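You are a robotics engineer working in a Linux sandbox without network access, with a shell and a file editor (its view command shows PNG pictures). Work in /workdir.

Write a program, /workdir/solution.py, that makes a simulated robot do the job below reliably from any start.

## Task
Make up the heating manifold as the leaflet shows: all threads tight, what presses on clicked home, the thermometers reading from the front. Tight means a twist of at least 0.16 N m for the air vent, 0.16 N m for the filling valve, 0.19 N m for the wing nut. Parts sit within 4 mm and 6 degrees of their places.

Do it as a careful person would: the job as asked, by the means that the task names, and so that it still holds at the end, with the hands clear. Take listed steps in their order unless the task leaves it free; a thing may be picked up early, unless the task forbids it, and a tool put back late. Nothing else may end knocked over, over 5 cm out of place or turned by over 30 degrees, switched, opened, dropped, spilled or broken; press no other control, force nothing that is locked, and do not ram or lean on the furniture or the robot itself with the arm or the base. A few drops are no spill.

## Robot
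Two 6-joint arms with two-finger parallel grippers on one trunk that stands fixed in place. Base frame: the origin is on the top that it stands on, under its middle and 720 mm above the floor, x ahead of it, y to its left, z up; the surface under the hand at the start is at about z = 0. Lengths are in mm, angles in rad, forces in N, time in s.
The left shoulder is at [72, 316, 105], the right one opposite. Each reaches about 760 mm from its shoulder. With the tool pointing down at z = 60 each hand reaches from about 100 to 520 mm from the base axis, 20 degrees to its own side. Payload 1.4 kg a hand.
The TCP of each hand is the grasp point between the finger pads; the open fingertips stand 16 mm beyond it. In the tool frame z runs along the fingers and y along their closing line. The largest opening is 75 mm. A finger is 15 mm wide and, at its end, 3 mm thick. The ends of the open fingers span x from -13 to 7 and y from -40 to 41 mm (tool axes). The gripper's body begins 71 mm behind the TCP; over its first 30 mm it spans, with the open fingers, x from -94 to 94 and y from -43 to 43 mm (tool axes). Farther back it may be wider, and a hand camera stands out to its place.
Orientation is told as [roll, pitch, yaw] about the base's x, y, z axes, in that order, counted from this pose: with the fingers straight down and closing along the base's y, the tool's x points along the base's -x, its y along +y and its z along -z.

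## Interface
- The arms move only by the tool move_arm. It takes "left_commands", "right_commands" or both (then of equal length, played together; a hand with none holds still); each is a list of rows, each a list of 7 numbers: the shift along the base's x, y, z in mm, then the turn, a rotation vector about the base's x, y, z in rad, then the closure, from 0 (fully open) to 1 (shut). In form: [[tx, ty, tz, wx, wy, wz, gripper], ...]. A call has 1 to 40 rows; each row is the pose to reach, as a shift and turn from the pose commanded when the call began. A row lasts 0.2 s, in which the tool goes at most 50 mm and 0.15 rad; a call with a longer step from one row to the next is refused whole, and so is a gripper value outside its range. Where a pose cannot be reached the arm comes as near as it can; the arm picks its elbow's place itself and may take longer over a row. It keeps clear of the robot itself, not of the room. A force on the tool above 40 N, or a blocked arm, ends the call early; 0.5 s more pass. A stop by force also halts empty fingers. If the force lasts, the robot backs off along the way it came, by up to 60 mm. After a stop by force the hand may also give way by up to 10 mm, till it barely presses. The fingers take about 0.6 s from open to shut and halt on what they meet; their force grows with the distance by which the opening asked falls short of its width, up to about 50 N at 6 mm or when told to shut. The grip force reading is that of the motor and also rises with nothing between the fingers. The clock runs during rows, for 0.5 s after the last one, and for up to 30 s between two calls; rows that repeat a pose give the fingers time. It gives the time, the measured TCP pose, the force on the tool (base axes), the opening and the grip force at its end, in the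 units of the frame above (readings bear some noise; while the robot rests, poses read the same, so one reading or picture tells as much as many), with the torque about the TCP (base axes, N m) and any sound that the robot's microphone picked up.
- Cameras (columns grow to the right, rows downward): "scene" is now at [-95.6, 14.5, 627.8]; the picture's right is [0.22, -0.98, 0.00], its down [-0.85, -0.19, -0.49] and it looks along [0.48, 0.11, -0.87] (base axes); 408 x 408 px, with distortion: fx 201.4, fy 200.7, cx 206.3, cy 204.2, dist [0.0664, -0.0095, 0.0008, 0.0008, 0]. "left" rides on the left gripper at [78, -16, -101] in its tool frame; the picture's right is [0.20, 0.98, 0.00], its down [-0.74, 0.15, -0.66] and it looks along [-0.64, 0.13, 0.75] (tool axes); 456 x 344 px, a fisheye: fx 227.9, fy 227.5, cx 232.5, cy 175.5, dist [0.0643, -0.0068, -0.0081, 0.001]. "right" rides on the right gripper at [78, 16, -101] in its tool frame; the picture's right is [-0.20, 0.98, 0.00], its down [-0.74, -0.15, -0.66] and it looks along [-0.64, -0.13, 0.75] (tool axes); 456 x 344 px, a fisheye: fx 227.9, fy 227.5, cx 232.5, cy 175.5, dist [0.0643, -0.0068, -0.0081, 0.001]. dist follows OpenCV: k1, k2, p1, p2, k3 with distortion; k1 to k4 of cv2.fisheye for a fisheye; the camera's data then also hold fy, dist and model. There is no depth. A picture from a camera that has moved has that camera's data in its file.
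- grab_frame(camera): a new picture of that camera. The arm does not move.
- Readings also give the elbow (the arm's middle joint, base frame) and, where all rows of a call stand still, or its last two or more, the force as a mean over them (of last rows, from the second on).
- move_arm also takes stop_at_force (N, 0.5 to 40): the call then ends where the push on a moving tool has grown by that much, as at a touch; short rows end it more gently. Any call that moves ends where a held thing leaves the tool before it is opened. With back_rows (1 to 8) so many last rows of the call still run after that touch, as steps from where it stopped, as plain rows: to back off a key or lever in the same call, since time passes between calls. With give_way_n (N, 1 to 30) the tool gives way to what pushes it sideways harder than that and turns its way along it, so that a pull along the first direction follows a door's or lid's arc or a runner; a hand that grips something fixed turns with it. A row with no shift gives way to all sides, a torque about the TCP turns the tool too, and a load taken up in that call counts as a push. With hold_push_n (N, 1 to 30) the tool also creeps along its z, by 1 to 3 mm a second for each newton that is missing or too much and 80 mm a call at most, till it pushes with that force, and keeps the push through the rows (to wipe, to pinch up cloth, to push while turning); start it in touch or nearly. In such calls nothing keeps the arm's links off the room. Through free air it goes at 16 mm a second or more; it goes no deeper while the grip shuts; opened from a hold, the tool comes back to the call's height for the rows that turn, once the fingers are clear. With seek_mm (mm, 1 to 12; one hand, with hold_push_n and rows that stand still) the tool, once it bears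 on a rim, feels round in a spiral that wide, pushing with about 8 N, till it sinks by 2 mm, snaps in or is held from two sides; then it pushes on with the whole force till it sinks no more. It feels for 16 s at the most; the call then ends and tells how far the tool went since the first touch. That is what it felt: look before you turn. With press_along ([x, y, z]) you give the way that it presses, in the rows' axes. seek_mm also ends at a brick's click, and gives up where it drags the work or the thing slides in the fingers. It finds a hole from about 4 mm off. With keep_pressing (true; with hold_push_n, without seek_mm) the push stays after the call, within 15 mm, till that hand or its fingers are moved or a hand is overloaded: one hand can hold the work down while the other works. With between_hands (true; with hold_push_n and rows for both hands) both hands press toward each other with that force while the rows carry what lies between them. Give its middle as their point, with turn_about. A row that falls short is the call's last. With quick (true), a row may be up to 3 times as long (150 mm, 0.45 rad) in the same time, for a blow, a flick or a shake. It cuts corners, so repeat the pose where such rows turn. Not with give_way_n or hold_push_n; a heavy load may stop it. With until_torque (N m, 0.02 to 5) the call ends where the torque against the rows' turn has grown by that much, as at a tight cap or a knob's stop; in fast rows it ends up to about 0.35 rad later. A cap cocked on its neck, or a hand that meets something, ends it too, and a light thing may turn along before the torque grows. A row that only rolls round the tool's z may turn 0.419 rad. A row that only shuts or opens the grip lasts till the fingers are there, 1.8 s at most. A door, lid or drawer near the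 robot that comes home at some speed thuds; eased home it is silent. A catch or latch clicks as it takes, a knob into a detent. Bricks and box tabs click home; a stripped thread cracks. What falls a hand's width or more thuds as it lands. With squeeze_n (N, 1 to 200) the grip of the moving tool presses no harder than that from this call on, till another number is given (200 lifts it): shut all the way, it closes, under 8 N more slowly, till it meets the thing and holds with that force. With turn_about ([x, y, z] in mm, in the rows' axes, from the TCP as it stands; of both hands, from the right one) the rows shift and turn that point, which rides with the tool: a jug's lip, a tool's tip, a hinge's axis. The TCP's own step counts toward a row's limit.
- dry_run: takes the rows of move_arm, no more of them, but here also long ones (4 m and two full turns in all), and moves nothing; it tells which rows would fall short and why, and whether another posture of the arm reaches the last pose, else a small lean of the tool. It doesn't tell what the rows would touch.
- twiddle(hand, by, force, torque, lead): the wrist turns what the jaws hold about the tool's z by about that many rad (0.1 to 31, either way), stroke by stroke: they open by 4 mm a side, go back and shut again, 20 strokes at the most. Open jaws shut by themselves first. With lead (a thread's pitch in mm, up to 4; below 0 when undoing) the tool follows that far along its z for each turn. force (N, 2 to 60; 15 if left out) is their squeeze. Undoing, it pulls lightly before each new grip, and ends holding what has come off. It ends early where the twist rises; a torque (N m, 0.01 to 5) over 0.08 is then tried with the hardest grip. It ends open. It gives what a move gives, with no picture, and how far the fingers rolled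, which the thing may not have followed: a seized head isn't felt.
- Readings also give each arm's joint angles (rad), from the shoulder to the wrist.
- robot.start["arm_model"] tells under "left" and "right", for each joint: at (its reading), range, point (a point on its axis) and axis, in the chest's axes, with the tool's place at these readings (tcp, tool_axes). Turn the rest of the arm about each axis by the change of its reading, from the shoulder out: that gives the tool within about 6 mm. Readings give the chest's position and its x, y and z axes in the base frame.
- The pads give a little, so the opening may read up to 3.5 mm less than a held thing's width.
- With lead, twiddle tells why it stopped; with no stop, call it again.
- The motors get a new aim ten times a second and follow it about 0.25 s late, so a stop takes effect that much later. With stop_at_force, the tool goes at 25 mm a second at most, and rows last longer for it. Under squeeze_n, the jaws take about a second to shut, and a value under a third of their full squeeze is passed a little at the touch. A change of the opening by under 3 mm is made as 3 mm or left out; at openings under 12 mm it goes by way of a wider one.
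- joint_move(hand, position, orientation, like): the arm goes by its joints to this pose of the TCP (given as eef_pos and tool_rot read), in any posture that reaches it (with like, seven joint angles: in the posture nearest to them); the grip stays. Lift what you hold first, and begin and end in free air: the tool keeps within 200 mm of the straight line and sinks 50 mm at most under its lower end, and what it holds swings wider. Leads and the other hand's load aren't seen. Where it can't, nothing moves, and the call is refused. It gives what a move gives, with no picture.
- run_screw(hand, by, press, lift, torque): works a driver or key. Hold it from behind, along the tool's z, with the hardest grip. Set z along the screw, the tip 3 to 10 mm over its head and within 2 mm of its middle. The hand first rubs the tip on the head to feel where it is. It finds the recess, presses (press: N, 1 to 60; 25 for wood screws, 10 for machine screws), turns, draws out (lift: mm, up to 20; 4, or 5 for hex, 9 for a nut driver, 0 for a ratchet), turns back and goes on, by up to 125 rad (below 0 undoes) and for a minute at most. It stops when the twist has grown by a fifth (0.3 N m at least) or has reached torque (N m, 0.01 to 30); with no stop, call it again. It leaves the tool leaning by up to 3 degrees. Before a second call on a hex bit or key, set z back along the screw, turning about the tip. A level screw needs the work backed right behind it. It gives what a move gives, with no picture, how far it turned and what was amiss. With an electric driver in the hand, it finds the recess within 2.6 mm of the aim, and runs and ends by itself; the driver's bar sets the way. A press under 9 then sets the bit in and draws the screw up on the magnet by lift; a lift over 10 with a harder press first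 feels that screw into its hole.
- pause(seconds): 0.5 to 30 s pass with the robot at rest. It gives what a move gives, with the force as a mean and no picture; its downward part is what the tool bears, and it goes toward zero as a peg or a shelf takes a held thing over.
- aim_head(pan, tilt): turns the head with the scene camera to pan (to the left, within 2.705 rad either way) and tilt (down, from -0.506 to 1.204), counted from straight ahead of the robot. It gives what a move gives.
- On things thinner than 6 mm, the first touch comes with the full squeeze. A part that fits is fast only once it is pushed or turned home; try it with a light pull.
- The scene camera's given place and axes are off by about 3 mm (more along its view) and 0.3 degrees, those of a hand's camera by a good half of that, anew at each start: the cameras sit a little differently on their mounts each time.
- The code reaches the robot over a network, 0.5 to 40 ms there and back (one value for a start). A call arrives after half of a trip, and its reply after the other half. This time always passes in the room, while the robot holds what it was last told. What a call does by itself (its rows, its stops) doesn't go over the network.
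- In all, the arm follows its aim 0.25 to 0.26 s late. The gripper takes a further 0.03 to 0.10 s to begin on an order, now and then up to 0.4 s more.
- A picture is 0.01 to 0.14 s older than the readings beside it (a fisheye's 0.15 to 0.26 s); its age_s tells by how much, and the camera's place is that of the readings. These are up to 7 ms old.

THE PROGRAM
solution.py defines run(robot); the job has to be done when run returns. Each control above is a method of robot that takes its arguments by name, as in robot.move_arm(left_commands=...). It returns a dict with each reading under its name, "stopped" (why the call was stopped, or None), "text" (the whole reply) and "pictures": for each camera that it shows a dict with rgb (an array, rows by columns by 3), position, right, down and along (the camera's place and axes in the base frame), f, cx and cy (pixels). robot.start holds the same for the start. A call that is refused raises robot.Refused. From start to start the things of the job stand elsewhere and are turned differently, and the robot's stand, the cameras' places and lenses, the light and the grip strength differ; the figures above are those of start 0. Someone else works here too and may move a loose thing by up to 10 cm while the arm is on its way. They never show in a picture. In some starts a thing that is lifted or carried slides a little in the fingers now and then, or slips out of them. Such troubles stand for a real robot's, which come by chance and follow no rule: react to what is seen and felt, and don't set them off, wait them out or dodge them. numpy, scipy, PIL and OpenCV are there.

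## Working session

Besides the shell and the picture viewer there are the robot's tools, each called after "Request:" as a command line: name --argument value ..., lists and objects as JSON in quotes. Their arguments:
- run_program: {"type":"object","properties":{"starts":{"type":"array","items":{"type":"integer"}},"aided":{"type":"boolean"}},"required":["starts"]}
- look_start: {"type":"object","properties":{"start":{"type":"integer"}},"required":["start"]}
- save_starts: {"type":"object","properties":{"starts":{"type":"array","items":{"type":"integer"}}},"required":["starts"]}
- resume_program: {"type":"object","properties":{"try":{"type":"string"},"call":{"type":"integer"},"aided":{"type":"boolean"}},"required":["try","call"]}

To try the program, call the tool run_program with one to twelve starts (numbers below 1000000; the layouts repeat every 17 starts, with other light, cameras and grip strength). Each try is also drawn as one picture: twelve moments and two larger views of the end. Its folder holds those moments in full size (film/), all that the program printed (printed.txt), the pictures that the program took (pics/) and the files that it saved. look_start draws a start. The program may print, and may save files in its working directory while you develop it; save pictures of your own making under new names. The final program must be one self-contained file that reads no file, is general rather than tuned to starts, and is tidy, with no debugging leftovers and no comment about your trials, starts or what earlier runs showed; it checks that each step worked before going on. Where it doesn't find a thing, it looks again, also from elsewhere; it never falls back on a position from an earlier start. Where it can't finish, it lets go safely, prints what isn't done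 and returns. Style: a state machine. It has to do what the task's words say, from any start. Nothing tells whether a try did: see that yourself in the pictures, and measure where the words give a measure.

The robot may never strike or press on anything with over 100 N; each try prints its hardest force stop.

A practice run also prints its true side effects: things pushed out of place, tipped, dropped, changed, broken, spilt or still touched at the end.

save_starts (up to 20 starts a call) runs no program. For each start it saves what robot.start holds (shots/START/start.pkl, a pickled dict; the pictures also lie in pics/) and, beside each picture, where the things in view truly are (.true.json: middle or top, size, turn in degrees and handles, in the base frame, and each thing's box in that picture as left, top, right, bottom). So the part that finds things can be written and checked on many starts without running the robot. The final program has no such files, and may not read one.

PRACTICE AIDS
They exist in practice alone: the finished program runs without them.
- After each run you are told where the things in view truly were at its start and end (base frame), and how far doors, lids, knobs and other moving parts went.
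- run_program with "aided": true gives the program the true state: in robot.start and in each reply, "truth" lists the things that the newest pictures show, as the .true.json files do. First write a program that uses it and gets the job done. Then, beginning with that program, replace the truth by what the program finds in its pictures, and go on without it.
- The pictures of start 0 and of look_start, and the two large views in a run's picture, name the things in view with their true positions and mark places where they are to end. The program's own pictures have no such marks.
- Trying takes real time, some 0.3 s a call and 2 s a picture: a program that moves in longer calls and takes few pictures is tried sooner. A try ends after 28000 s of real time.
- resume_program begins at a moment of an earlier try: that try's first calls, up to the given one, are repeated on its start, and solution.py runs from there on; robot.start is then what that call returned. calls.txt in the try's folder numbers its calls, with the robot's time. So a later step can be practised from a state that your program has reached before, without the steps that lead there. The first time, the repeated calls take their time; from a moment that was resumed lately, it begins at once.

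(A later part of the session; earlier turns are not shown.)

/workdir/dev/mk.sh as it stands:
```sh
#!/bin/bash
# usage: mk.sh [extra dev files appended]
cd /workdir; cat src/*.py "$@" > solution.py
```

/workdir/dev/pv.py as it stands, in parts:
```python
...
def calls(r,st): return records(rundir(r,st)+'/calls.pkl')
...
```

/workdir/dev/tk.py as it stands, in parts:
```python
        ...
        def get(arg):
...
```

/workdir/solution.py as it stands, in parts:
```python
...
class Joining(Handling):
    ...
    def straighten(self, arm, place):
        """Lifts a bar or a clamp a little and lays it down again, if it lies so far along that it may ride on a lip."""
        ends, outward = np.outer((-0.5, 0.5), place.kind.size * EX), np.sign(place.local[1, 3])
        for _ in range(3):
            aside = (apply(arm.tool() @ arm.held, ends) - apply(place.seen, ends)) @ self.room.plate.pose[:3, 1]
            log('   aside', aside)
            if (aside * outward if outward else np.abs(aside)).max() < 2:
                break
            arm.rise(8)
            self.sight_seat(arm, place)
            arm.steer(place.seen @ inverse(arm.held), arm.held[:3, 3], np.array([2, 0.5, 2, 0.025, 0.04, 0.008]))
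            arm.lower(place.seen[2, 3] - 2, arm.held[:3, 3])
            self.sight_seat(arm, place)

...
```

```bash
cd /workdir; pkill -f fake.py; sed -i 's/np.abs(aside)).max() < 2:/np.abs(aside)).max() < 0.1:/' solution.py; (timeout 500 python3 dev/fake.py 0 > v/fake0.out 2>&1 &) ; (timeout 500 python3 dev/fake.py 4 > v/fake4.out 2>&1 &) ; sleep 5; dev/mk.sh dev/logger.py; grep -c "max() < 2:" solution.py; sleep 270; for k in 0 4; do grep -E "DONE|EXCEPTION|Error|aside|END|TROUBLE" v/f$k/log.txt | cut -c1-120 | tail -24; done
```

```text
1
 639 451 DONE control unit
 725 504    aside [-0.033 -0.078]
 729 507 DONE red bar
 784 548    aside [-0.188 -0.102]
 800 559    aside [-0.201 -0.121]
 816 570    aside [-0.192 -0.12]
 836 584 DONE blue bar
 867 605    aside [0.247 0.325]
 871 608 DONE right clamp
 937 652    aside [-0.444 -0.482]
 941 655 DONE left clamp
1034 732 TROUBLE the wing nut sits on the rim
1058 748 TROUBLE the wing nut sits on the rim
 578 388 DONE control unit
 623 416    aside [0.085 0.105]
 637 426    aside [0.084 0.105]
 652 437    aside [0.084 0.106]
 667 449 DONE red bar
 711 476    aside [0.115 -0.137]
 727 487    aside [0.119 -0.139]
 743 498    aside [0.045 -0.079]
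 747 501 DONE blue bar
 782 523    aside [0.085 0.671]
 786 526 DONE right clamp
 818 547    aside [0.093 0.013]
 847 570    aside [-2.9 -1.36]
 852 573 DONE left clamp
```

```bash
cd /workdir; pkill -f fake.py; awk '$2>=540 && $2<=573' v/f4/log.txt | sed -E 's/ +/ /g' | cut -c1-170; cd dev; python3 - <<'E'
from pv import *
for c in calls('f',4):
    if 546<=c[0]<=571 and c[1]!='dry_run':
        o=c[3];h='right' if 'right_commands' in c[2] else 'left';print(c[0],c[1],h,len(c[2].get(h+'_commands',[])),o[h+'_eef_pos'],o[h+'_tool_rot'],np.round(np.delete(o[h+'_joint angles'],2),3))
E
```

```text
 808 541 hold clamp sup 0.564 first 0.564 n 43.3 moved [0.0 -0.1 0.2|-0.000 -0.001 -0.000] w 18.4
 808 541 manifold sup 0.964 n 700 off [0.1 0.4 -0.0|-0.000 -0.003 0.000]
 808 541 SEEN [2.9 0.7 46.4|0.069 -0.080 -0.000] h 48.5 view -0.087
 811 543 hold clamp sup 0.549 first 0.549 n 40.7 moved [-0.034 -0.061 0.089 0 -0.001 -0] w 18.4
 811 543 manifold sup 0.968 n 727 off [0.1 0.5 -0.0|-0.001 -0.003 0.000]
 811 543 SEEN [0.8 0.4 31.5|0.049 -0.046 0.002] h 32.1 view -0.096
 811 543 steered [-0.4 0.1 -0.0|-0.035 0.029 -0.001] from [-0.4 0.1 -0.0|-0.035 0.029 -0.001] spot [-0 -0] drift [-0 0]
 818 546 lowered [-0.4 -0.1 0.6|0.009 0.009 0.002] F -0.195
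 818 547 hold clamp sup 0.776 first 0.776 n 44.5 moved [0.1 0.2 -0.6|0.001 0.003 0.001] w 18.4
 818 547 manifold sup 0.966 n 704 off [0.1 0.6 -0.1|-0.000 -0.002 0.000]
 818 547 SEEN [-0.7 0.1 1.1|0.008 0.011 0.000] h 0.541 view -0.124
 818 547 STATE fasten
 818 547 aside [0.093 0.013]
 822 549 STATE check
 822 550 manifold sup 0.958 n 770 off [0.1 0.4 -0.1|-0.000 -0.003 -0.000]
 822 550 seated clamp sup 0.745 n 58.8 off [0.6 1.1 8.8|-0.011 0.085 -0.017]
 822 550 STATE choose
 822 550 PLAN left clamp [401 -28 64.3] merit 0.776 right cost 0.10053559 final True tilt 0.177
 822 550 STATE pick
 826 554 remeasure clamp q 0.427 first 0.427 hidden False n 36 moved [-4.1 2.2 -0.1|0.000 0.000 0.019]
 828 556 remeasure clamp q 0.432 first 0.432 hidden False n 47.8 moved [-1.6 0.4 0.7|-0.000 0.002 -0.003]
 833 559 grip clamp above -0.19 off [-0.3 -0.4 -0.1|0.009 -0.016 0.009] width 17 of 20 loose False F 0.063
 835 561 hold clamp sup 0.558 first 0.26 n 39.2 moved [10.7 -1.1 -2.7|0.000 -0.078 -0.002] w 17
 835 561 STATE offer
 838 565 hold clamp sup 0.54 first 0.54 n 37.6 moved [0.102 -0.022 -0.05 0.001 -0.001 0.005] w 17
 838 565 manifold sup 0.973 n 866 off [0.1 0.4 -0.1|-0.000 -0.004 0.000]
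 838 565 SEEN [-0.3 1.6 44.1|0.058 -0.073 -0.004] h 43.7 view -0.135
 842 567 hold clamp sup 0.442 first 0.442 n 35.6 moved [0.102 -0.067 -0.159 0.001 0.001 0.004] w 17
 842 567 manifold sup 0.974 n 850 off [0.1 0.4 -0.1|-0.001 -0.004 0.000]
 842 567 SEEN [-0.1 0.2 32.0|0.036 -0.052 -0.009] h 31.8 view -0.151
 842 567 steered [0.6 0.3 -0.0|-0.022 0.034 0.009] from [0.6 0.3 -0.0|-0.022 0.034 0.009] spot [-0 -0] drift [-0 0]
 847 569 lowered [-2.5 -2.1 -1.5|-0.011 0.012 -0.010] F -0.318
 847 570 hold clamp sup 0.27 first 0.27 n 19.8 moved [0.046 -0.064 -0.114 0 0.002 0.003] w 17
 847 570 manifold sup 0.961 n 730 off [0.1 0.5 -0.1|-0.000 -0.003 0.000]
 847 570 SEEN [-2.6 -2.1 -1.5|-0.011 0.011 -0.010] h -3.09 view -0.193
 847 570 STATE fasten
 847 570 aside [-2.9 -1.36]
 852 572 STATE check
 852 573 manifold sup 0.919 n 868 off [0.1 0.4 -0.2|-0.001 -0.003 0.000]
 852 573 seated clamp sup 0.449 n 34.2 off [-0.5 2.7 -0.5|-0.011 0.006 0.002]
 852 573 DONE left clamp
 852 573 STATE choose
 852 573 checkpoint 573
 852 573 PLAN right wing nut [583 -572 8.99] merit 0.985 right cost 29.16578 final False tilt 0.613
 852 573 STATE pick
546 move_arm right 5 [412.6 -23.   69.6] [ 0.015 -0.424 -0.004] [0.703 0.512 1.403 0.886 1.829 0.659]
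548 move_arm right 4 [412.6 -23.   69.6] [ 0.015 -0.424 -0.004] [0.703 0.512 1.403 0.886 1.829 0.659]
549 move_arm right 8 [413.6 -22.1 115.2] [ 0.094 -0.504 -0.039] [0.703 0.406 1.403 0.886 1.829 0.659]
552 move_arm right 5 [417.  -24.1 120.7] [ 0.053 -0.292 -0.029] [0.651 0.621 1.015 1.243 1.711 0.653]
553 joint_move left 0 [244.3 586.2 353.3] [-0.    -0.94   0.998] [-0.999 -0.149  1.25   1.1    1.569 -0.001]
555 move_arm right 10 [414.6 -22.2  83.7] [ 0.01  -0.212  0.003] [0.651 0.707 1.015 1.243 1.69  0.636]
557 move_arm right 5 [410.6 -19.5  83.6] [ 0.007 -0.207  0.014] [0.661 0.707 1.015 1.249 1.69  0.636]
558 move_arm right 6 [410.2 -19.8  76. ] [-0.004 -0.193  0.017] [0.661 0.725 1.015 1.249 1.69  0.636]
559 move_arm right 4 [410.3 -19.8  76.2] [-0.004 -0.194  0.017] [0.661 0.724 1.015 1.249 1.69  0.636]
560 move_arm right 8 [410.8 -19.4 122.1] [ 0.063 -0.279  0.001] [0.661 0.617 1.015 1.249 1.69  0.636]
563 move_arm right 4 [426.5 -24.2 111.6] [ 0.061 -0.281 -0.016] [0.632 0.659 0.99  1.231 1.69  0.624]
564 joint_move left 0 [244.3 586.2 353.3] [-0.    -0.94   0.998] [-0.999 -0.149  1.25   1.1    1.569 -0.001]
566 move_arm right 8 [427.3 -25.2  98.8] [ 0.036 -0.262 -0.011] [0.632 0.688 0.99  1.231 1.698 0.624]
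568 move_arm right 8 [426.8 -25.6  81.2] [ 0.011 -0.23  -0.005] [0.632 0.728 0.99  1.231 1.698 0.624]
569 move_arm right 8 [425.8 -26.4  63.8] [-0.013 -0.198 -0.   ] [0.632 0.768 0.99  1.231 1.698 0.624]
571 move_arm right 4 [425.8 -26.4  63.8] [-0.013 -0.198 -0.   ] [0.632 0.768 0.99  1.231 1.698 0.624]
```

Request:
run_program --starts '[68,69,70,72,73,74,75,76,77,79,82,84]'

```text
start 68: the program ran to its end; ended at 4071 s after 2889 calls; force stops 0; side effects: none; picture: runs/022_start68/film.png
truly, at the start (base frame, mm): red-ended bar middle [202.0, 432.0, 26.0], turned -78.0 degrees; blue-ended bar middle [109.0, 13.0, 26.0], turned -93.0 degrees; clamp middle [449.0, -227.0, 9.0], turned 5.0 degrees; clamp middle [505.0, -210.0, 9.0], turned -170.0 degrees; control unit middle [576.0, 375.0, 17.0], turned -169.0 degrees; wing nut middle [279.0, -251.0, 9.0], turned 54.0 degrees; wing nut middle [351.0, -192.0, 9.0], turned -136.0 degrees; flow meter middle [394.0, 242.0, 28.0], turned -68.0 degrees; flow meter middle [304.0, 242.0, 28.0], turned -82.0 degrees; flow meter middle [455.0, 278.0, 28.0], turned -86.0 degrees; flow meter middle [380.0, 436.0, 28.0], turned -64.0 degrees; actuator middle [224.0, -174.0, 20.0], turned 118.0 degrees; actuator middle [557.0, -421.0, 20.0], turned -146.0 degrees; actuator middle [324.0, -416.0, 20.0], turned 114.0 degrees; actuator middle [420.0, -413.0, 20.0], turned 158.0 degrees; red thermometer middle [521.0, 276.0, 13.0], turned -65.0 degrees
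truly, at the end (base frame, mm): red-ended bar middle [445.0, 59.0, 45.0], turned -90.0 degrees; blue-ended bar middle [334.0, 58.0, 45.0], turned -90.0 degrees; clamp middle [398.0, 170.0, 55.0], turned -90.0 degrees; clamp middle [397.0, -69.0, 55.0], turned 89.0 degrees; control unit middle [512.0, 50.0, 21.0], turned 90.0 degrees; wing nut middle [399.0, 171.0, 75.0], turned 61.0 degrees; wing nut middle [398.0, -69.0, 75.0], turned 139.0 degrees; flow meter middle [454.0, 125.0, 86.0], turned -122.0 degrees; flow meter middle [299.0, -26.0, 12.0], turned 21.0 degrees; flow meter middle [453.0, 25.0, 86.0], turned 164.0 degrees; flow meter middle [454.0, 75.0, 86.0], turned -179.0 degrees; actuator middle [343.0, 124.0, 83.0], turned -157.0 degrees; actuator middle [342.0, -26.0, 83.0], turned -170.0 degrees; actuator middle [343.0, 74.0, 83.0], turned -64.0 degrees; actuator middle [343.0, 24.0, 83.0], turned -151.0 degrees; red thermometer middle [455.0, 210.0, 74.0], turned -90.0 degrees
trouble: the red thermometer lies otherwise than thought
done: control unit
done: red bar
done: blue bar
done: right clamp
done: left clamp
done: right wing nut
done: left wing nut
trouble: the left arm was stopped (stopped in row 9 (left hand): the held thing left the tool; the commanded pose is now the measured one)
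done: flow meter 1
done: flow meter 2
done: flow meter 3
trouble: the flow meter is not where it was
trouble: the flow meter lies otherwise than thought
trouble: the flow meter lies otherwise than thought
done: actuator 1
done: actuator 2
done: actuator 3
done: actuator 4
done: red thermometer
trouble: the blue thermometer does not snap home
done: blue thermometer
trouble: the left arm was stopped (stopped in row 5 (left hand): the held thing left the tool; the commanded pose is now the measured one)
done: filling valve
done: air vent
not done: flow meter 4

start 69: the program ran to its end; ended at 3542 s after 2582 calls; force stops 0; side effects: none; picture: runs/022_start69/film.png
truly, at the start (base frame, mm): red-ended bar middle [199.0, 191.0, 26.0], turned -84.0 degrees; blue-ended bar middle [167.0, -303.0, 26.0], turned -90.0 degrees; clamp middle [402.0, -315.0, 9.0], turned 14.0 degrees; clamp middle [534.0, -320.0, 9.0], turned -149.0 degrees; control unit middle [472.0, 420.0, 17.0], turned 51.0 degrees; wing nut middle [392.0, -484.0, 9.0], turned -39.0 degrees; wing nut middle [510.0, -559.0, 9.0], turned -44.0 degrees; flow meter middle [315.0, 196.0, 28.0], turned -117.0 degrees; flow meter middle [361.0, 249.0, 12.0], turned 3.0 degrees; flow meter middle [343.0, 305.0, 28.0], turned -98.0 degrees; flow meter middle [366.0, 375.0, 28.0], turned -80.0 degrees; actuator middle [246.0, -71.0, 20.0], turned -14.0 degrees; actuator middle [259.0, -228.0, 20.0], turned -67.0 degrees; actuator middle [324.0, -413.0, 25.0], turned -120.0 degrees; actuator middle [235.0, -410.0, 20.0], turned 88.0 degrees; red thermometer middle [412.0, 178.0, 13.0], turned -75.0 degrees
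truly, at the end (base frame, mm): red-ended bar middle [445.0, -37.0, 45.0], turned -90.0 degrees; blue-ended bar middle [335.0, -37.0, 45.0], turned -91.0 degrees; clamp middle [397.0, -168.0, 55.0], turned -91.0 degrees; clamp middle [399.0, 70.0, 55.0], turned -86.0 degrees; control unit middle [513.0, -50.0, 21.0], turned -90.0 degrees; wing nut middle [398.0, -169.0, 75.0], turned -60.0 degrees; wing nut middle [400.0, 71.0, 75.0], turned 142.0 degrees; flow meter middle [454.0, 28.0, 86.0], turned -161.0 degrees; flow meter middle [453.0, -122.0, 86.0], turned 149.0 degrees; flow meter middle [453.0, -22.0, 86.0], turned 138.0 degrees; flow meter middle [453.0, -72.0, 86.0], turned -51.0 degrees; actuator middle [343.0, -122.0, 83.0], turned -167.0 degrees; actuator middle [343.0, -72.0, 83.0], turned -36.0 degrees; actuator middle [344.0, 28.0, 83.0], turned -75.0 degrees; actuator middle [344.0, -22.0, 83.0], turned -22.0 degrees; red thermometer middle [454.0, 113.0, 74.0], turned -90.0 degrees
done: control unit
done: red bar
done: blue bar
done: right clamp
done: left clamp
done: right wing nut
trouble: the fingers did not close on the wing nut as they should
done: left wing nut
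done: flow meter 1
done: flow meter 2
done: flow meter 3
done: flow meter 4
done: actuator 1
done: actuator 2
done: actuator 3
done: actuator 4
done: red thermometer
done: blue thermometer
done: filling valve
done: air vent
the manifold is made up

start 70: the program ran to its end; ended at 4255 s after 2771 calls; force stops 0; side effects: none; picture: runs/022_start70/film.png
truly, at the start (base frame, mm): red-ended bar middle [213.0, 182.0, 26.0], turned -90.0 degrees; blue-ended bar middle [178.0, -228.0, 26.0], turned 90.0 degrees; clamp middle [495.0, -423.0, 9.0], turned -93.0 degrees; clamp middle [239.0, -525.0, 9.0], turned 97.0 degrees; control unit middle [523.0, 273.0, 17.0], turned 165.0 degrees; wing nut middle [432.0, -369.0, 9.0], turned -11.0 degrees; wing nut middle [301.0, -413.0, 9.0], turned -28.0 degrees; flow meter middle [419.0, 183.0, 28.0], turned -86.0 degrees; flow meter middle [357.0, 187.0, 28.0], turned -102.0 degrees; flow meter middle [326.0, 282.0, 28.0], turned -120.0 degrees; flow meter middle [403.0, 361.0, 28.0], turned -79.0 degrees; actuator middle [480.0, -486.0, 20.0], turned 157.0 degrees; actuator middle [300.0, -266.0, 20.0], turned -108.0 degrees; actuator middle [424.0, -269.0, 20.0], turned -122.0 degrees; actuator middle [561.0, -513.0, 20.0], turned 169.0 degrees; red thermometer middle [477.0, 152.0, 13.0], turned -78.0 degrees
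truly, at the end (base frame, mm): red-ended bar middle [446.0, -37.0, 45.0], turned -90.0 degrees; blue-ended bar middle [337.0, -37.0, 45.0], turned -90.0 degrees; clamp middle [401.0, -168.0, 55.0], turned -90.0 degrees; clamp middle [399.0, 71.0, 55.0], turned 90.0 degrees; control unit middle [514.0, -47.0, 21.0], turned 91.0 degrees; wing nut middle [401.0, -168.0, 75.0], turned -72.0 degrees; wing nut middle [399.0, 72.0, 75.0], turned -143.0 degrees; flow meter middle [454.0, 29.0, 86.0], turned -149.0 degrees; flow meter middle [455.0, -121.0, 86.0], turned -117.0 degrees; flow meter middle [454.0, -21.0, 86.0], turned -103.0 degrees; flow meter middle [455.0, -71.0, 86.0], turned 101.0 degrees; actuator middle [346.0, -121.0, 83.0], turned 141.0 degrees; actuator middle [345.0, 29.0, 83.0], turned 175.0 degrees; actuator middle [345.0, -21.0, 83.0], turned -61.0 degrees; actuator middle [345.0, -71.0, 83.0], turned -155.0 degrees; red thermometer middle [453.0, 114.0, 74.0], turned -90.0 degrees
done: control unit
done: red bar
done: blue bar
done: right clamp
done: left clamp
trouble: the wing nut is not where it was
done: right wing nut
trouble: the left arm was stopped (stopped in row 3 (left hand): the held thing left the tool; the commanded pose is now the measured one)
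done: left wing nut
done: flow meter 1
done: flow meter 2
done: flow meter 3
done: flow meter 4
done: actuator 1
done: actuator 2
trouble: the actuator is not where it was
trouble: the actuator is not where it was
done: actuator 4
done: actuator 3
done: red thermometer
done: blue thermometer
trouble: the filling valve does not go onto its place
trouble: the filling valve does not go onto its place
done: filling valve
done: air vent
the manifold is made up

start 72: the program ran to its end; ended at 3307 s after 2275 calls; force stops 0; side effects: none; picture: runs/022_start72/film.png
truly, at the start (base frame, mm): red-ended bar middle [239.0, 96.0, 26.0], turned 85.0 degrees; blue-ended bar middle [199.0, -474.0, 26.0], turned -170.0 degrees; clamp middle [443.0, -460.0, 9.0], turned -171.0 degrees; clamp middle [568.0, -473.0, 9.0], turned -139.0 degrees; control unit middle [595.0, 213.0, 17.0], turned -107.0 degrees; flow meter middle [331.0, 72.0, 12.0], turned 76.0 degrees; flow meter middle [330.0, 149.0, 28.0], turned -106.0 degrees; flow meter middle [373.0, 240.0, 28.0], turned -120.0 degrees; flow meter middle [329.0, 333.0, 12.0], turned 19.0 degrees; actuator middle [159.0, -272.0, 20.0], turned 46.0 degrees; actuator middle [379.0, -655.0, 20.0], turned 14.0 degrees; actuator middle [536.0, -346.0, 20.0], turned 71.0 degrees; actuator middle [247.0, -607.0, 20.0], turned 91.0 degrees; red thermometer middle [450.0, 54.0, 13.0], turned -79.0 degrees; blue thermometer middle [434.0, 145.0, 13.0], turned -98.0 degrees; air vent middle [503.0, 130.0, 16.0], turned 49.0 degrees
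truly, at the end (base frame, mm): red-ended bar middle [444.0, -141.0, 45.0], turned -90.0 degrees; blue-ended bar middle [334.0, -140.0, 45.0], turned -90.0 degrees; clamp middle [397.0, -270.0, 55.0], turned -90.0 degrees; clamp middle [398.0, -30.0, 55.0], turned -90.0 degrees; control unit middle [512.0, -150.0, 21.0], turned -90.0 degrees; wing nut middle [398.0, -29.0, 75.0], turned 123.0 degrees; wing nut middle [398.0, -269.0, 75.0], turned -81.0 degrees; flow meter middle [453.0, -76.0, 86.0], turned 71.0 degrees; flow meter middle [452.0, -126.0, 86.0], turned -30.0 degrees; flow meter middle [452.0, -176.0, 86.0], turned -88.0 degrees; flow meter middle [452.0, -226.0, 86.0], turned -104.0 degrees; actuator middle [343.0, -124.0, 83.0], turned -52.0 degrees; actuator middle [342.0, -224.0, 83.0], turned -23.0 degrees; actuator middle [342.0, -174.0, 83.0], turned -9.0 degrees; actuator middle [343.0, -74.0, 83.0], turned -135.0 degrees; red thermometer middle [453.0, 9.0, 74.0], turned -90.0 degrees
done: control unit
done: red bar
done: blue bar
done: right clamp
done: left clamp
trouble: the wing nut lies otherwise than thought
done: right wing nut
trouble: the hand does not get down to the wing nut
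trouble: the hand does not get down to the wing nut
trouble: the fingers did not close on the wing nut as they should
trouble: the wing nut is not where it was
done: left wing nut
done: flow meter 1
done: flow meter 2
done: flow meter 3
done: flow meter 4
done: actuator 1
done: actuator 2
done: actuator 3
done: actuator 4
done: red thermometer
done: blue thermometer
done: filling valve
done: air vent
the manifold is made up

start 73: the program ran to its end; ended at 409 s after 225 calls; force stops 0; side effects: wj controller is still touched; picture: runs/022_start73/film.png
truly, at the start (base frame, mm): red-ended bar middle [196.0, 439.0, 26.0], turned 92.0 degrees; blue-ended bar middle [179.0, -19.0, 26.0], turned -79.0 degrees; clamp middle [452.0, -119.0, 9.0], turned 110.0 degrees; clamp middle [610.0, -212.0, 9.0], turned 173.0 degrees; control unit middle [596.0, 456.0, 17.0], turned 104.0 degrees; wing nut middle [298.0, -52.0, 9.0], turned 64.0 degrees; wing nut middle [299.0, -249.0, 9.0], turned -108.0 degrees; flow meter middle [331.0, 386.0, 28.0], turned -79.0 degrees; flow meter middle [279.0, 335.0, 28.0], turned -93.0 degrees; flow meter middle [360.0, 438.0, 28.0], turned -127.0 degrees; flow meter middle [401.0, 536.0, 12.0], turned 141.0 degrees; actuator middle [478.0, -263.0, 20.0], turned 103.0 degrees; actuator middle [309.0, -127.0, 20.0], turned -93.0 degrees; actuator middle [374.0, -317.0, 20.0], turned -76.0 degrees; actuator middle [481.0, -366.0, 20.0], turned 7.0 degrees; red thermometer middle [434.0, 361.0, 13.0], turned -83.0 degrees
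truly, at the end (base frame, mm): red-ended bar middle [196.0, 439.0, 26.0], turned 92.0 degrees; blue-ended bar middle [179.0, -19.0, 26.0], turned -79.0 degrees; clamp middle [452.0, -119.0, 9.0], turned 110.0 degrees; clamp middle [610.0, -212.0, 9.0], turned 173.0 degrees; control unit middle [604.0, 457.0, 64.0], turned 111.0 degrees; wing nut middle [246.0, 87.0, 12.0], turned 31.0 degrees; wing nut middle [299.0, -249.0, 9.0], turned -108.0 degrees; flow meter middle [231.0, 175.0, 28.0], turned -75.0 degrees; flow meter middle [279.0, 335.0, 28.0], turned -93.0 degrees; flow meter middle [360.0, 438.0, 28.0], turned -127.0 degrees; actuator middle [478.0, -263.0, 20.0], turned 103.0 degrees; actuator middle [309.0, -127.0, 20.0], turned -93.0 degrees; actuator middle [374.0, -317.0, 20.0], turned -76.0 degrees; actuator middle [481.0, -366.0, 20.0], turned 7.0 degrees; blue thermometer middle [419.0, 425.0, 13.0], turned -96.0 degrees; air vent middle [619.0, 581.0, 16.0], turned -10.0 degrees
trouble: there is no room to set the control unit down
trouble: there is no room to set the control unit down
trouble: there is no room to set the control unit down
trouble: there is no room to set the control unit down
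trouble: there is no room to set the control unit down
trouble: there is no room to set the control unit down
trouble: there is no room to set the control unit down
trouble: there is no room to set the control unit down
trouble: there is no room to set the control unit down
not done: control unit, red bar, blue bar, right clamp, left clamp, right wing nut, left wing nut, flow meter 1, flow meter 2, flow meter 3, flow meter 4, actuator 1, actuator 2, actuator 3, actuator 4, red thermometer, blue thermometer, filling valve, air vent

start 74: the program ran to its end; ended at 3307 s after 2222 calls; force stops 0; side effects: none; picture: runs/022_start74/film.png
truly, at the start (base frame, mm): red-ended bar middle [223.0, 170.0, 26.0], turned 82.0 degrees; blue-ended bar middle [213.0, -277.0, 26.0], turned -101.0 degrees; clamp middle [579.0, -350.0, 9.0], turned -33.0 degrees; clamp middle [384.0, -467.0, 9.0], turned -94.0 degrees; control unit middle [524.0, 174.0, 17.0], turned 116.0 degrees; wing nut middle [486.0, -529.0, 9.0], turned 68.0 degrees; wing nut middle [602.0, -463.0, 9.0], turned -60.0 degrees; flow meter middle [348.0, 146.0, 28.0], turned -90.0 degrees; flow meter middle [383.0, 221.0, 28.0], turned -117.0 degrees; flow meter middle [441.0, 228.0, 28.0], turned -114.0 degrees; flow meter middle [426.0, 386.0, 12.0], turned -54.0 degrees; actuator middle [442.0, -315.0, 20.0], turned 82.0 degrees; actuator middle [334.0, -318.0, 20.0], turned -92.0 degrees; actuator middle [469.0, -403.0, 20.0], turned 111.0 degrees; actuator middle [365.0, -410.0, 20.0], turned -168.0 degrees; red thermometer middle [410.0, 157.0, 13.0], turned -81.0 degrees
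truly, at the end (base frame, mm): red-ended bar middle [447.0, -42.0, 45.0], turned -90.0 degrees; blue-ended bar middle [336.0, -42.0, 45.0], turned -91.0 degrees; clamp middle [399.0, -169.0, 55.0], turned -90.0 degrees; clamp middle [401.0, 70.0, 55.0], turned -90.0 degrees; control unit middle [514.0, -49.0, 21.0], turned 90.0 degrees; wing nut middle [399.0, -169.0, 75.0], turned -72.0 degrees; wing nut middle [401.0, 71.0, 75.0], turned 145.0 degrees; flow meter middle [455.0, -76.0, 86.0], turned -155.0 degrees; flow meter middle [456.0, 24.0, 86.0], turned -98.0 degrees; flow meter middle [455.0, -26.0, 86.0], turned 110.0 degrees; flow meter middle [455.0, -126.0, 86.0], turned -141.0 degrees; actuator middle [344.0, -76.0, 83.0], turned -11.0 degrees; actuator middle [345.0, 24.0, 83.0], turned -129.0 degrees; actuator middle [345.0, -26.0, 83.0], turned -169.0 degrees; actuator middle [344.0, -126.0, 83.0], turned 10.0 degrees; red thermometer middle [456.0, 109.0, 74.0], turned -89.0 degrees
done: control unit
done: red bar
done: blue bar
done: right clamp
done: left clamp
trouble: the hand does not get down to the wing nut
done: right wing nut
done: left wing nut
done: flow meter 1
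done: flow meter 2
done: flow meter 3
done: flow meter 4
done: actuator 1
done: actuator 2
trouble: the actuator lies otherwise than thought
done: actuator 3
done: actuator 4
done: red thermometer
done: blue thermometer
done: filling valve
done: air vent
the manifold is made up

start 75: the program ran to its end; ended at 3497 s after 2629 calls; force stops 0; side effects: none; picture: runs/022_start75/film.png
truly, at the start (base frame, mm): red-ended bar middle [199.0, 193.0, 26.0], turned 85.0 degrees; blue-ended bar middle [237.0, -244.0, 26.0], turned -86.0 degrees; clamp middle [415.0, -340.0, 9.0], turned 0.0 degrees; clamp middle [501.0, -397.0, 9.0], turned -176.0 degrees; control unit middle [578.0, 298.0, 17.0], turned 120.0 degrees; wing nut middle [453.0, -561.0, 9.0], turned 85.0 degrees; wing nut middle [603.0, -279.0, 9.0], turned 42.0 degrees; flow meter middle [322.0, 187.0, 28.0], turned -103.0 degrees; flow meter middle [298.0, 281.0, 28.0], turned -71.0 degrees; flow meter middle [338.0, 356.0, 28.0], turned -87.0 degrees; flow meter middle [357.0, 435.0, 12.0], turned 53.0 degrees; actuator middle [343.0, -253.0, 20.0], turned 32.0 degrees; actuator middle [358.0, -339.0, 20.0], turned -13.0 degrees; actuator middle [150.0, -494.0, 20.0], turned -59.0 degrees; actuator middle [334.0, -538.0, 20.0], turned 105.0 degrees; red thermometer middle [519.0, 195.0, 13.0], turned -71.0 degrees
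truly, at the end (base frame, mm): red-ended bar middle [448.0, -39.0, 45.0], turned -90.0 degrees; blue-ended bar middle [337.0, -40.0, 45.0], turned -90.0 degrees; clamp middle [401.0, 70.0, 55.0], turned 90.0 degrees; clamp middle [400.0, -169.0, 55.0], turned 90.0 degrees; control unit middle [514.0, -49.0, 21.0], turned 90.0 degrees; wing nut middle [400.0, -169.0, 75.0], turned -83.0 degrees; wing nut middle [401.0, 71.0, 75.0], turned -127.0 degrees; flow meter middle [456.0, -73.0, 86.0], turned -150.0 degrees; flow meter middle [456.0, 27.0, 86.0], turned -117.0 degrees; flow meter middle [456.0, -23.0, 86.0], turned -81.0 degrees; flow meter middle [456.0, -123.0, 86.0], turned 75.0 degrees; actuator middle [345.0, 26.0, 83.0], turned -108.0 degrees; actuator middle [345.0, -124.0, 83.0], turned 108.0 degrees; actuator middle [345.0, -24.0, 83.0], turned 2.0 degrees; actuator middle [345.0, -74.0, 83.0], turned 63.0 degrees; red thermometer middle [457.0, 112.0, 74.0], turned -90.0 degrees
done: control unit
done: red bar
done: blue bar
done: right clamp
done: left clamp
trouble: the wing nut lies otherwise than thought
done: right wing nut
trouble: the right arm was stopped (stopped in row 12 (right hand): the held thing left the tool; the commanded pose is now the measured one)
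trouble: the hand does not get down to the wing nut
trouble: the hand does not get down to the wing nut
trouble: the right arm was stopped (stopped in row 1 (right hand): the held thing left the tool; the commanded pose is now the measured one)
trouble: there is no room to set the wing nut down
done: left wing nut
done: flow meter 1
done: flow meter 2
done: flow meter 3
trouble: the flow meter lies otherwise than thought
done: flow meter 4
done: actuator 1
done: actuator 2
done: actuator 3
done: actuator 4
trouble: the red thermometer lies otherwise than thought
done: red thermometer
trouble: the blue thermometer lies otherwise than thought
done: blue thermometer
done: filling valve
trouble: the hand does not get down to the air vent
done: air vent
the manifold is made up

start 76: the program ran to its end; ended at 3274 s after 2215 calls; force stops 0; side effects: none; picture: runs/022_start76/film.png
truly, at the start (base frame, mm): red-ended bar middle [216.0, 302.0, 26.0], turned -95.0 degrees; blue-ended bar middle [234.0, -114.0, 26.0], turned -91.0 degrees; clamp middle [324.0, -346.0, 9.0], turned 6.0 degrees; clamp middle [613.0, -378.0, 9.0], turned 43.0 degrees; control unit middle [496.0, 312.0, 17.0], turned -86.0 degrees; wing nut middle [441.0, -168.0, 9.0], turned -44.0 degrees; wing nut middle [410.0, -301.0, 9.0], turned 17.0 degrees; flow meter middle [312.0, 239.0, 28.0], turned -79.0 degrees; flow meter middle [337.0, 289.0, 28.0], turned -106.0 degrees; flow meter middle [362.0, 353.0, 28.0], turned -99.0 degrees; flow meter middle [406.0, 500.0, 12.0], turned 127.0 degrees; actuator middle [342.0, -194.0, 20.0], turned 83.0 degrees; actuator middle [243.0, -420.0, 20.0], turned 172.0 degrees; actuator middle [556.0, -259.0, 20.0], turned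 -34.0 degrees; actuator middle [439.0, -484.0, 20.0], turned -126.0 degrees; red thermometer middle [430.0, 258.0, 13.0], turned -91.0 degrees
truly, at the end (base frame, mm): red-ended bar middle [446.0, 59.0, 45.0], turned -91.0 degrees; blue-ended bar middle [337.0, 61.0, 45.0], turned -91.0 degrees; clamp middle [398.0, -70.0, 55.0], turned -91.0 degrees; clamp middle [401.0, 170.0, 55.0], turned -91.0 degrees; control unit middle [514.0, 50.0, 21.0], turned 89.0 degrees; wing nut middle [399.0, -69.0, 75.0], turned -71.0 degrees; wing nut middle [401.0, 171.0, 75.0], turned -104.0 degrees; flow meter middle [456.0, 125.0, 86.0], turned -152.0 degrees; flow meter middle [454.0, 25.0, 86.0], turned 41.0 degrees; flow meter middle [455.0, 75.0, 86.0], turned 143.0 degrees; flow meter middle [454.0, -25.0, 86.0], turned 143.0 degrees; actuator middle [345.0, 27.0, 83.0], turned -87.0 degrees; actuator middle [345.0, 77.0, 83.0], turned 172.0 degrees; actuator middle [344.0, -23.0, 83.0], turned -82.0 degrees; actuator middle [346.0, 127.0, 83.0], turned -162.0 degrees; red thermometer middle [457.0, 210.0, 74.0], turned -91.0 degrees
done: control unit
done: red bar
done: blue bar
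done: right clamp
done: left clamp
done: right wing nut
trouble: the wing nut lies otherwise than thought
done: left wing nut
done: flow meter 1
done: flow meter 2
done: flow meter 3
done: flow meter 4
done: actuator 1
done: actuator 2
done: actuator 3
done: actuator 4
trouble: the red thermometer does not snap home
done: red thermometer
done: blue thermometer
done: filling valve
done: air vent
the manifold is made up

start 77: the program ran to its end; ended at 3499 s after 2300 calls; force stops 0; side effects: none; picture: runs/022_start77/film.png
truly, at the start (base frame, mm): red-ended bar middle [185.0, 139.0, 26.0], turned 100.0 degrees; blue-ended bar middle [181.0, -315.0, 26.0], turned -84.0 degrees; clamp middle [299.0, -412.0, 9.0], turned -169.0 degrees; clamp middle [442.0, -363.0, 9.0], turned -179.0 degrees; control unit middle [517.0, 327.0, 17.0], turned 40.0 degrees; wing nut middle [497.0, -485.0, 9.0], turned 79.0 degrees; wing nut middle [545.0, -307.0, 9.0], turned 141.0 degrees; flow meter middle [348.0, 114.0, 28.0], turned -109.0 degrees; flow meter middle [283.0, 147.0, 28.0], turned -91.0 degrees; flow meter middle [327.0, 234.0, 12.0], turned 14.0 degrees; flow meter middle [394.0, 359.0, 12.0], turned 92.0 degrees; actuator middle [382.0, -420.0, 20.0], turned 103.0 degrees; actuator middle [500.0, -384.0, 20.0], turned -84.0 degrees; actuator middle [350.0, -604.0, 20.0], turned 59.0 degrees; red thermometer middle [402.0, 95.0, 13.0], turned 178.0 degrees; blue thermometer middle [400.0, 203.0, 13.0], turned -89.0 degrees
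truly, at the end (base frame, mm): red-ended bar middle [446.0, -88.0, 45.0], turned -90.0 degrees; blue-ended bar middle [336.0, -88.0, 45.0], turned -90.0 degrees; clamp middle [399.0, 22.0, 55.0], turned -90.0 degrees; clamp middle [400.0, -218.0, 55.0], turned 90.0 degrees; control unit middle [428.0, -527.0, 17.0], turned -60.0 degrees; wing nut middle [400.0, -218.0, 75.0], turned -80.0 degrees; wing nut middle [400.0, 22.0, 75.0], turned 134.0 degrees; flow meter middle [454.0, -72.0, 86.0], turned -80.0 degrees; flow meter middle [454.0, -22.0, 86.0], turned -108.0 degrees; flow meter middle [455.0, -122.0, 86.0], turned 168.0 degrees; flow meter middle [455.0, -172.0, 86.0], turned -168.0 degrees; actuator middle [345.0, -122.0, 83.0], turned 133.0 degrees; actuator middle [344.0, -22.0, 83.0], turned -83.0 degrees; actuator middle [345.0, -72.0, 83.0], turned -102.0 degrees; actuator middle [345.0, -172.0, 83.0], turned -149.0 degrees; red thermometer middle [454.0, 63.0, 74.0], turned -90.0 degrees
trouble: the red thermometer lies otherwise than thought
trouble: the control unit on its back is not where it was
trouble: the control unit on its side lies otherwise than thought
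trouble: the control unit on its side lies otherwise than thought
trouble: the control unit on its side lies otherwise than thought
trouble: the control unit on its side lies otherwise than it seemed from above
trouble: the control unit on its side lies otherwise than it seemed from above
trouble: the control unit on its side lies otherwise than thought
trouble: the control unit on its side lies otherwise than thought
trouble: the control unit on its side lies otherwise than thought
trouble: the control unit on its side is not where it was
trouble: there is no room to set the red bar down
done: red bar
done: blue bar
done: right clamp
done: left clamp
done: right wing nut
done: left wing nut
done: flow meter 1
done: flow meter 2
done: flow meter 3
done: flow meter 4
done: actuator 1
done: actuator 2
done: actuator 3
done: actuator 4
done: red thermometer
done: blue thermometer
done: filling valve
done: air vent
not done: control unit

start 79: the program ran to its end; ended at 3662 s after 4168 calls; force stops 0; side effects: none; picture: runs/022_start79/film.png
truly, at the start (base frame, mm): red-ended bar middle [213.0, 48.0, 26.0], turned 82.0 degrees; blue-ended bar middle [248.0, -354.0, 26.0], turned -89.0 degrees; clamp middle [401.0, -613.0, 9.0], turned -18.0 degrees; clamp middle [519.0, -401.0, 9.0], turned 2.0 degrees; control unit middle [568.0, 175.0, 17.0], turned -80.0 degrees; wing nut middle [337.0, -643.0, 9.0], turned 12.0 degrees; wing nut middle [696.0, -526.0, 9.0], turned 137.0 degrees; flow meter middle [346.0, 94.0, 28.0], turned -64.0 degrees; flow meter middle [409.0, 79.0, 28.0], turned -101.0 degrees; flow meter middle [377.0, 165.0, 28.0], turned -119.0 degrees; flow meter middle [414.0, 275.0, 12.0], turned -171.0 degrees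; actuator middle [134.0, -220.0, 20.0], turned 137.0 degrees; actuator middle [708.0, -431.0, 20.0], turned 62.0 degrees; actuator middle [385.0, -378.0, 20.0], turned 94.0 degrees; actuator middle [263.0, -636.0, 20.0], turned 68.0 degrees; red thermometer middle [509.0, 63.0, 13.0], turned -99.0 degrees
truly, at the end (base frame, mm): red-ended bar middle [447.0, -142.0, 45.0], turned -90.0 degrees; blue-ended bar middle [337.0, -141.0, 45.0], turned -90.0 degrees; clamp middle [400.0, -30.0, 55.0], turned 90.0 degrees; clamp middle [400.0, -270.0, 55.0], turned -90.0 degrees; control unit middle [514.0, -149.0, 21.0], turned -90.0 degrees; wing nut middle [401.0, -269.0, 75.0], turned -89.0 degrees; wing nut middle [400.0, -29.0, 75.0], turned 129.0 degrees; flow meter middle [455.0, -76.0, 86.0], turned -44.0 degrees; flow meter middle [456.0, -176.0, 86.0], turned -162.0 degrees; flow meter middle [455.0, -126.0, 86.0], turned -66.0 degrees; flow meter middle [456.0, -226.0, 86.0], turned -12.0 degrees; actuator middle [345.0, -225.0, 83.0], turned 72.0 degrees; actuator middle [345.0, -175.0, 83.0], turned -38.0 degrees; actuator middle [345.0, -75.0, 83.0], turned -171.0 degrees; actuator middle [345.0, -125.0, 83.0], turned 170.0 degrees; red thermometer middle [455.0, 9.0, 74.0], turned -91.0 degrees
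done: control unit
done: red bar
done: blue bar
done: right clamp
done: left clamp
done: right wing nut
trouble: the fingers did not close on the wing nut as they should
trouble: the wing nut lies otherwise than thought
done: left wing nut
done: flow meter 1
done: flow meter 2
done: flow meter 3
done: flow meter 4
done: actuator 1
done: actuator 2
trouble: the left arm was stopped (it fell short)
trouble: the right arm has no clear way
trouble: the right arm was stopped (stopped in row 18 (right hand): the arm was blocked (arm near the robot's body); the commanded pose is now the measured one)
trouble: the right arm has no clear way
trouble: the left arm has no clear way
trouble: the left arm was stopped (it fell short)
trouble: the right arm has no clear way
trouble: the right arm has no clear way
done: actuator 3
trouble: the right arm was stopped (it fell short)
trouble: the right arm has no clear way
trouble: the left arm has no clear way
trouble: the left arm has no clear way
trouble: the left arm has no clear way
trouble: the left arm has no clear way
trouble: the right arm has no clear way
trouble: the left arm has no clear way
trouble: the right arm has no clear way
trouble: the left arm has no clear way
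trouble: the right arm has no clear way
trouble: the right arm has no clear way
trouble: the left arm has no clear way
trouble: the right arm has no clear way
trouble: the right arm has no clear way
trouble: the left arm has no clear way
trouble: the right arm has no clear way
trouble: the right arm has no clear way
trouble: the right arm has no clear way
trouble: the left arm has no clear way
trouble: the left arm has no clear way
trouble: the left arm has no clear way
trouble: the left arm has no clear way
done: actuator 4
done: red thermometer
trouble: the blue thermometer does not snap home
done: blue thermometer
done: filling valve
done: air vent
the manifold is made up

start 82: the program ran to its end; ended at 3779 s after 2623 calls; force stops 0; side effects: none; picture: runs/022_start82/film.png
truly, at the start (base frame, mm): red-ended bar middle [238.0, 118.0, 26.0], turned -86.0 degrees; blue-ended bar middle [190.0, -383.0, 26.0], turned 93.0 degrees; clamp middle [670.0, -344.0, 9.0], turned 165.0 degrees; clamp middle [438.0, -306.0, 9.0], turned -135.0 degrees; control unit middle [482.0, 415.0, 17.0], turned -85.0 degrees; wing nut middle [408.0, -505.0, 9.0], turned -97.0 degrees; wing nut middle [570.0, -495.0, 9.0], turned 17.0 degrees; flow meter middle [316.0, 191.0, 28.0], turned -70.0 degrees; flow meter middle [355.0, 246.0, 28.0], turned -89.0 degrees; flow meter middle [419.0, 351.0, 28.0], turned -84.0 degrees; flow meter middle [358.0, 314.0, 28.0], turned -59.0 degrees; actuator middle [354.0, -429.0, 20.0], turned -158.0 degrees; actuator middle [322.0, -581.0, 20.0], turned -37.0 degrees; actuator middle [214.0, -128.0, 20.0], turned -17.0 degrees; actuator middle [595.0, -593.0, 20.0], turned -18.0 degrees; red thermometer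 middle [417.0, 189.0, 13.0], turned -60.0 degrees
truly, at the end (base frame, mm): red-ended bar middle [446.0, -39.0, 45.0], turned -90.0 degrees; blue-ended bar middle [336.0, -37.0, 45.0], turned -91.0 degrees; clamp middle [400.0, 71.0, 55.0], turned 89.0 degrees; clamp middle [398.0, -168.0, 55.0], turned -91.0 degrees; control unit middle [514.0, -49.0, 21.0], turned -90.0 degrees; wing nut middle [399.0, -168.0, 75.0], turned -63.0 degrees; wing nut middle [400.0, 72.0, 75.0], turned 125.0 degrees; flow meter middle [455.0, 27.0, 86.0], turned -56.0 degrees; flow meter middle [454.0, -23.0, 86.0], turned -49.0 degrees; flow meter middle [454.0, -123.0, 86.0], turned -68.0 degrees; flow meter middle [454.0, -73.0, 86.0], turned 133.0 degrees; actuator middle [345.0, 29.0, 83.0], turned -116.0 degrees; actuator middle [344.0, -71.0, 83.0], turned -65.0 degrees; actuator middle [344.0, -21.0, 83.0], turned -155.0 degrees; actuator middle [344.0, -121.0, 83.0], turned -163.0 degrees; red thermometer middle [455.0, 112.0, 74.0], turned -90.0 degrees
trouble: the red thermometer lies otherwise than thought
done: control unit
done: red bar
done: blue bar
done: right clamp
done: left clamp
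done: right wing nut
trouble: the fingers did not close on the wing nut as they should
trouble: the wing nut is not where it was
done: left wing nut
done: flow meter 1
done: flow meter 2
done: flow meter 3
done: flow meter 4
done: actuator 1
done: actuator 2
done: actuator 3
done: actuator 4
done: red thermometer
done: blue thermometer
done: filling valve
done: air vent
the manifold is made up

start 84: the program ran to its end; ended at 3952 s after 2505 calls; force stops 0; side effects: none; picture: runs/022_start84/film.png
truly, at the start (base frame, mm): red-ended bar middle [194.0, 185.0, 26.0], turned -97.0 degrees; blue-ended bar middle [215.0, -220.0, 26.0], turned -84.0 degrees; clamp middle [488.0, -366.0, 9.0], turned 129.0 degrees; clamp middle [393.0, -493.0, 9.0], turned -91.0 degrees; control unit middle [595.0, 261.0, 17.0], turned -51.0 degrees; wing nut middle [370.0, -367.0, 9.0], turned -38.0 degrees; flow meter middle [290.0, 203.0, 28.0], turned -96.0 degrees; flow meter middle [359.0, 160.0, 28.0], turned -104.0 degrees; flow meter middle [312.0, 329.0, 28.0], turned -112.0 degrees; flow meter middle [277.0, 424.0, 12.0], turned 91.0 degrees; actuator middle [373.0, -434.0, 20.0], turned 82.0 degrees; actuator middle [626.0, -340.0, 20.0], turned 99.0 degrees; actuator middle [534.0, -252.0, 20.0], turned 129.0 degrees; actuator middle [389.0, -563.0, 20.0], turned -163.0 degrees; red thermometer middle [422.0, 159.0, 13.0], turned -127.0 degrees; blue thermometer middle [440.0, 296.0, 13.0], turned -68.0 degrees
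truly, at the end (base frame, mm): red-ended bar middle [447.0, -42.0, 45.0], turned -91.0 degrees; blue-ended bar middle [337.0, -43.0, 45.0], turned -91.0 degrees; clamp middle [398.0, -170.0, 55.0], turned 90.0 degrees; clamp middle [400.0, 70.0, 55.0], turned -91.0 degrees; control unit middle [514.0, -50.0, 21.0], turned -90.0 degrees; wing nut middle [399.0, -169.0, 75.0], turned -67.0 degrees; wing nut middle [401.0, 71.0, 75.0], turned -48.0 degrees; flow meter middle [456.0, 24.0, 86.0], turned 112.0 degrees; flow meter middle [455.0, -76.0, 86.0], turned -141.0 degrees; flow meter middle [455.0, -26.0, 86.0], turned 122.0 degrees; flow meter middle [454.0, -126.0, 86.0], turned -169.0 degrees; actuator middle [346.0, 23.0, 83.0], turned -176.0 degrees; actuator middle [345.0, -77.0, 83.0], turned -161.0 degrees; actuator middle [344.0, -127.0, 83.0], turned -116.0 degrees; actuator middle [345.0, -27.0, 83.0], turned -58.0 degrees; red thermometer middle [457.0, 109.0, 74.0], turned -91.0 degrees
trouble: the red thermometer lies otherwise than thought
done: control unit
done: red bar
done: blue bar
done: right clamp
done: left clamp
done: right wing nut
trouble: the wing nut does not go onto its place
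done: left wing nut
done: flow meter 1
done: flow meter 2
done: flow meter 3
done: flow meter 4
done: actuator 1
done: actuator 2
done: actuator 3
done: actuator 4
done: red thermometer
done: blue thermometer
done: filling valve
done: air vent
the manifold is made up
```

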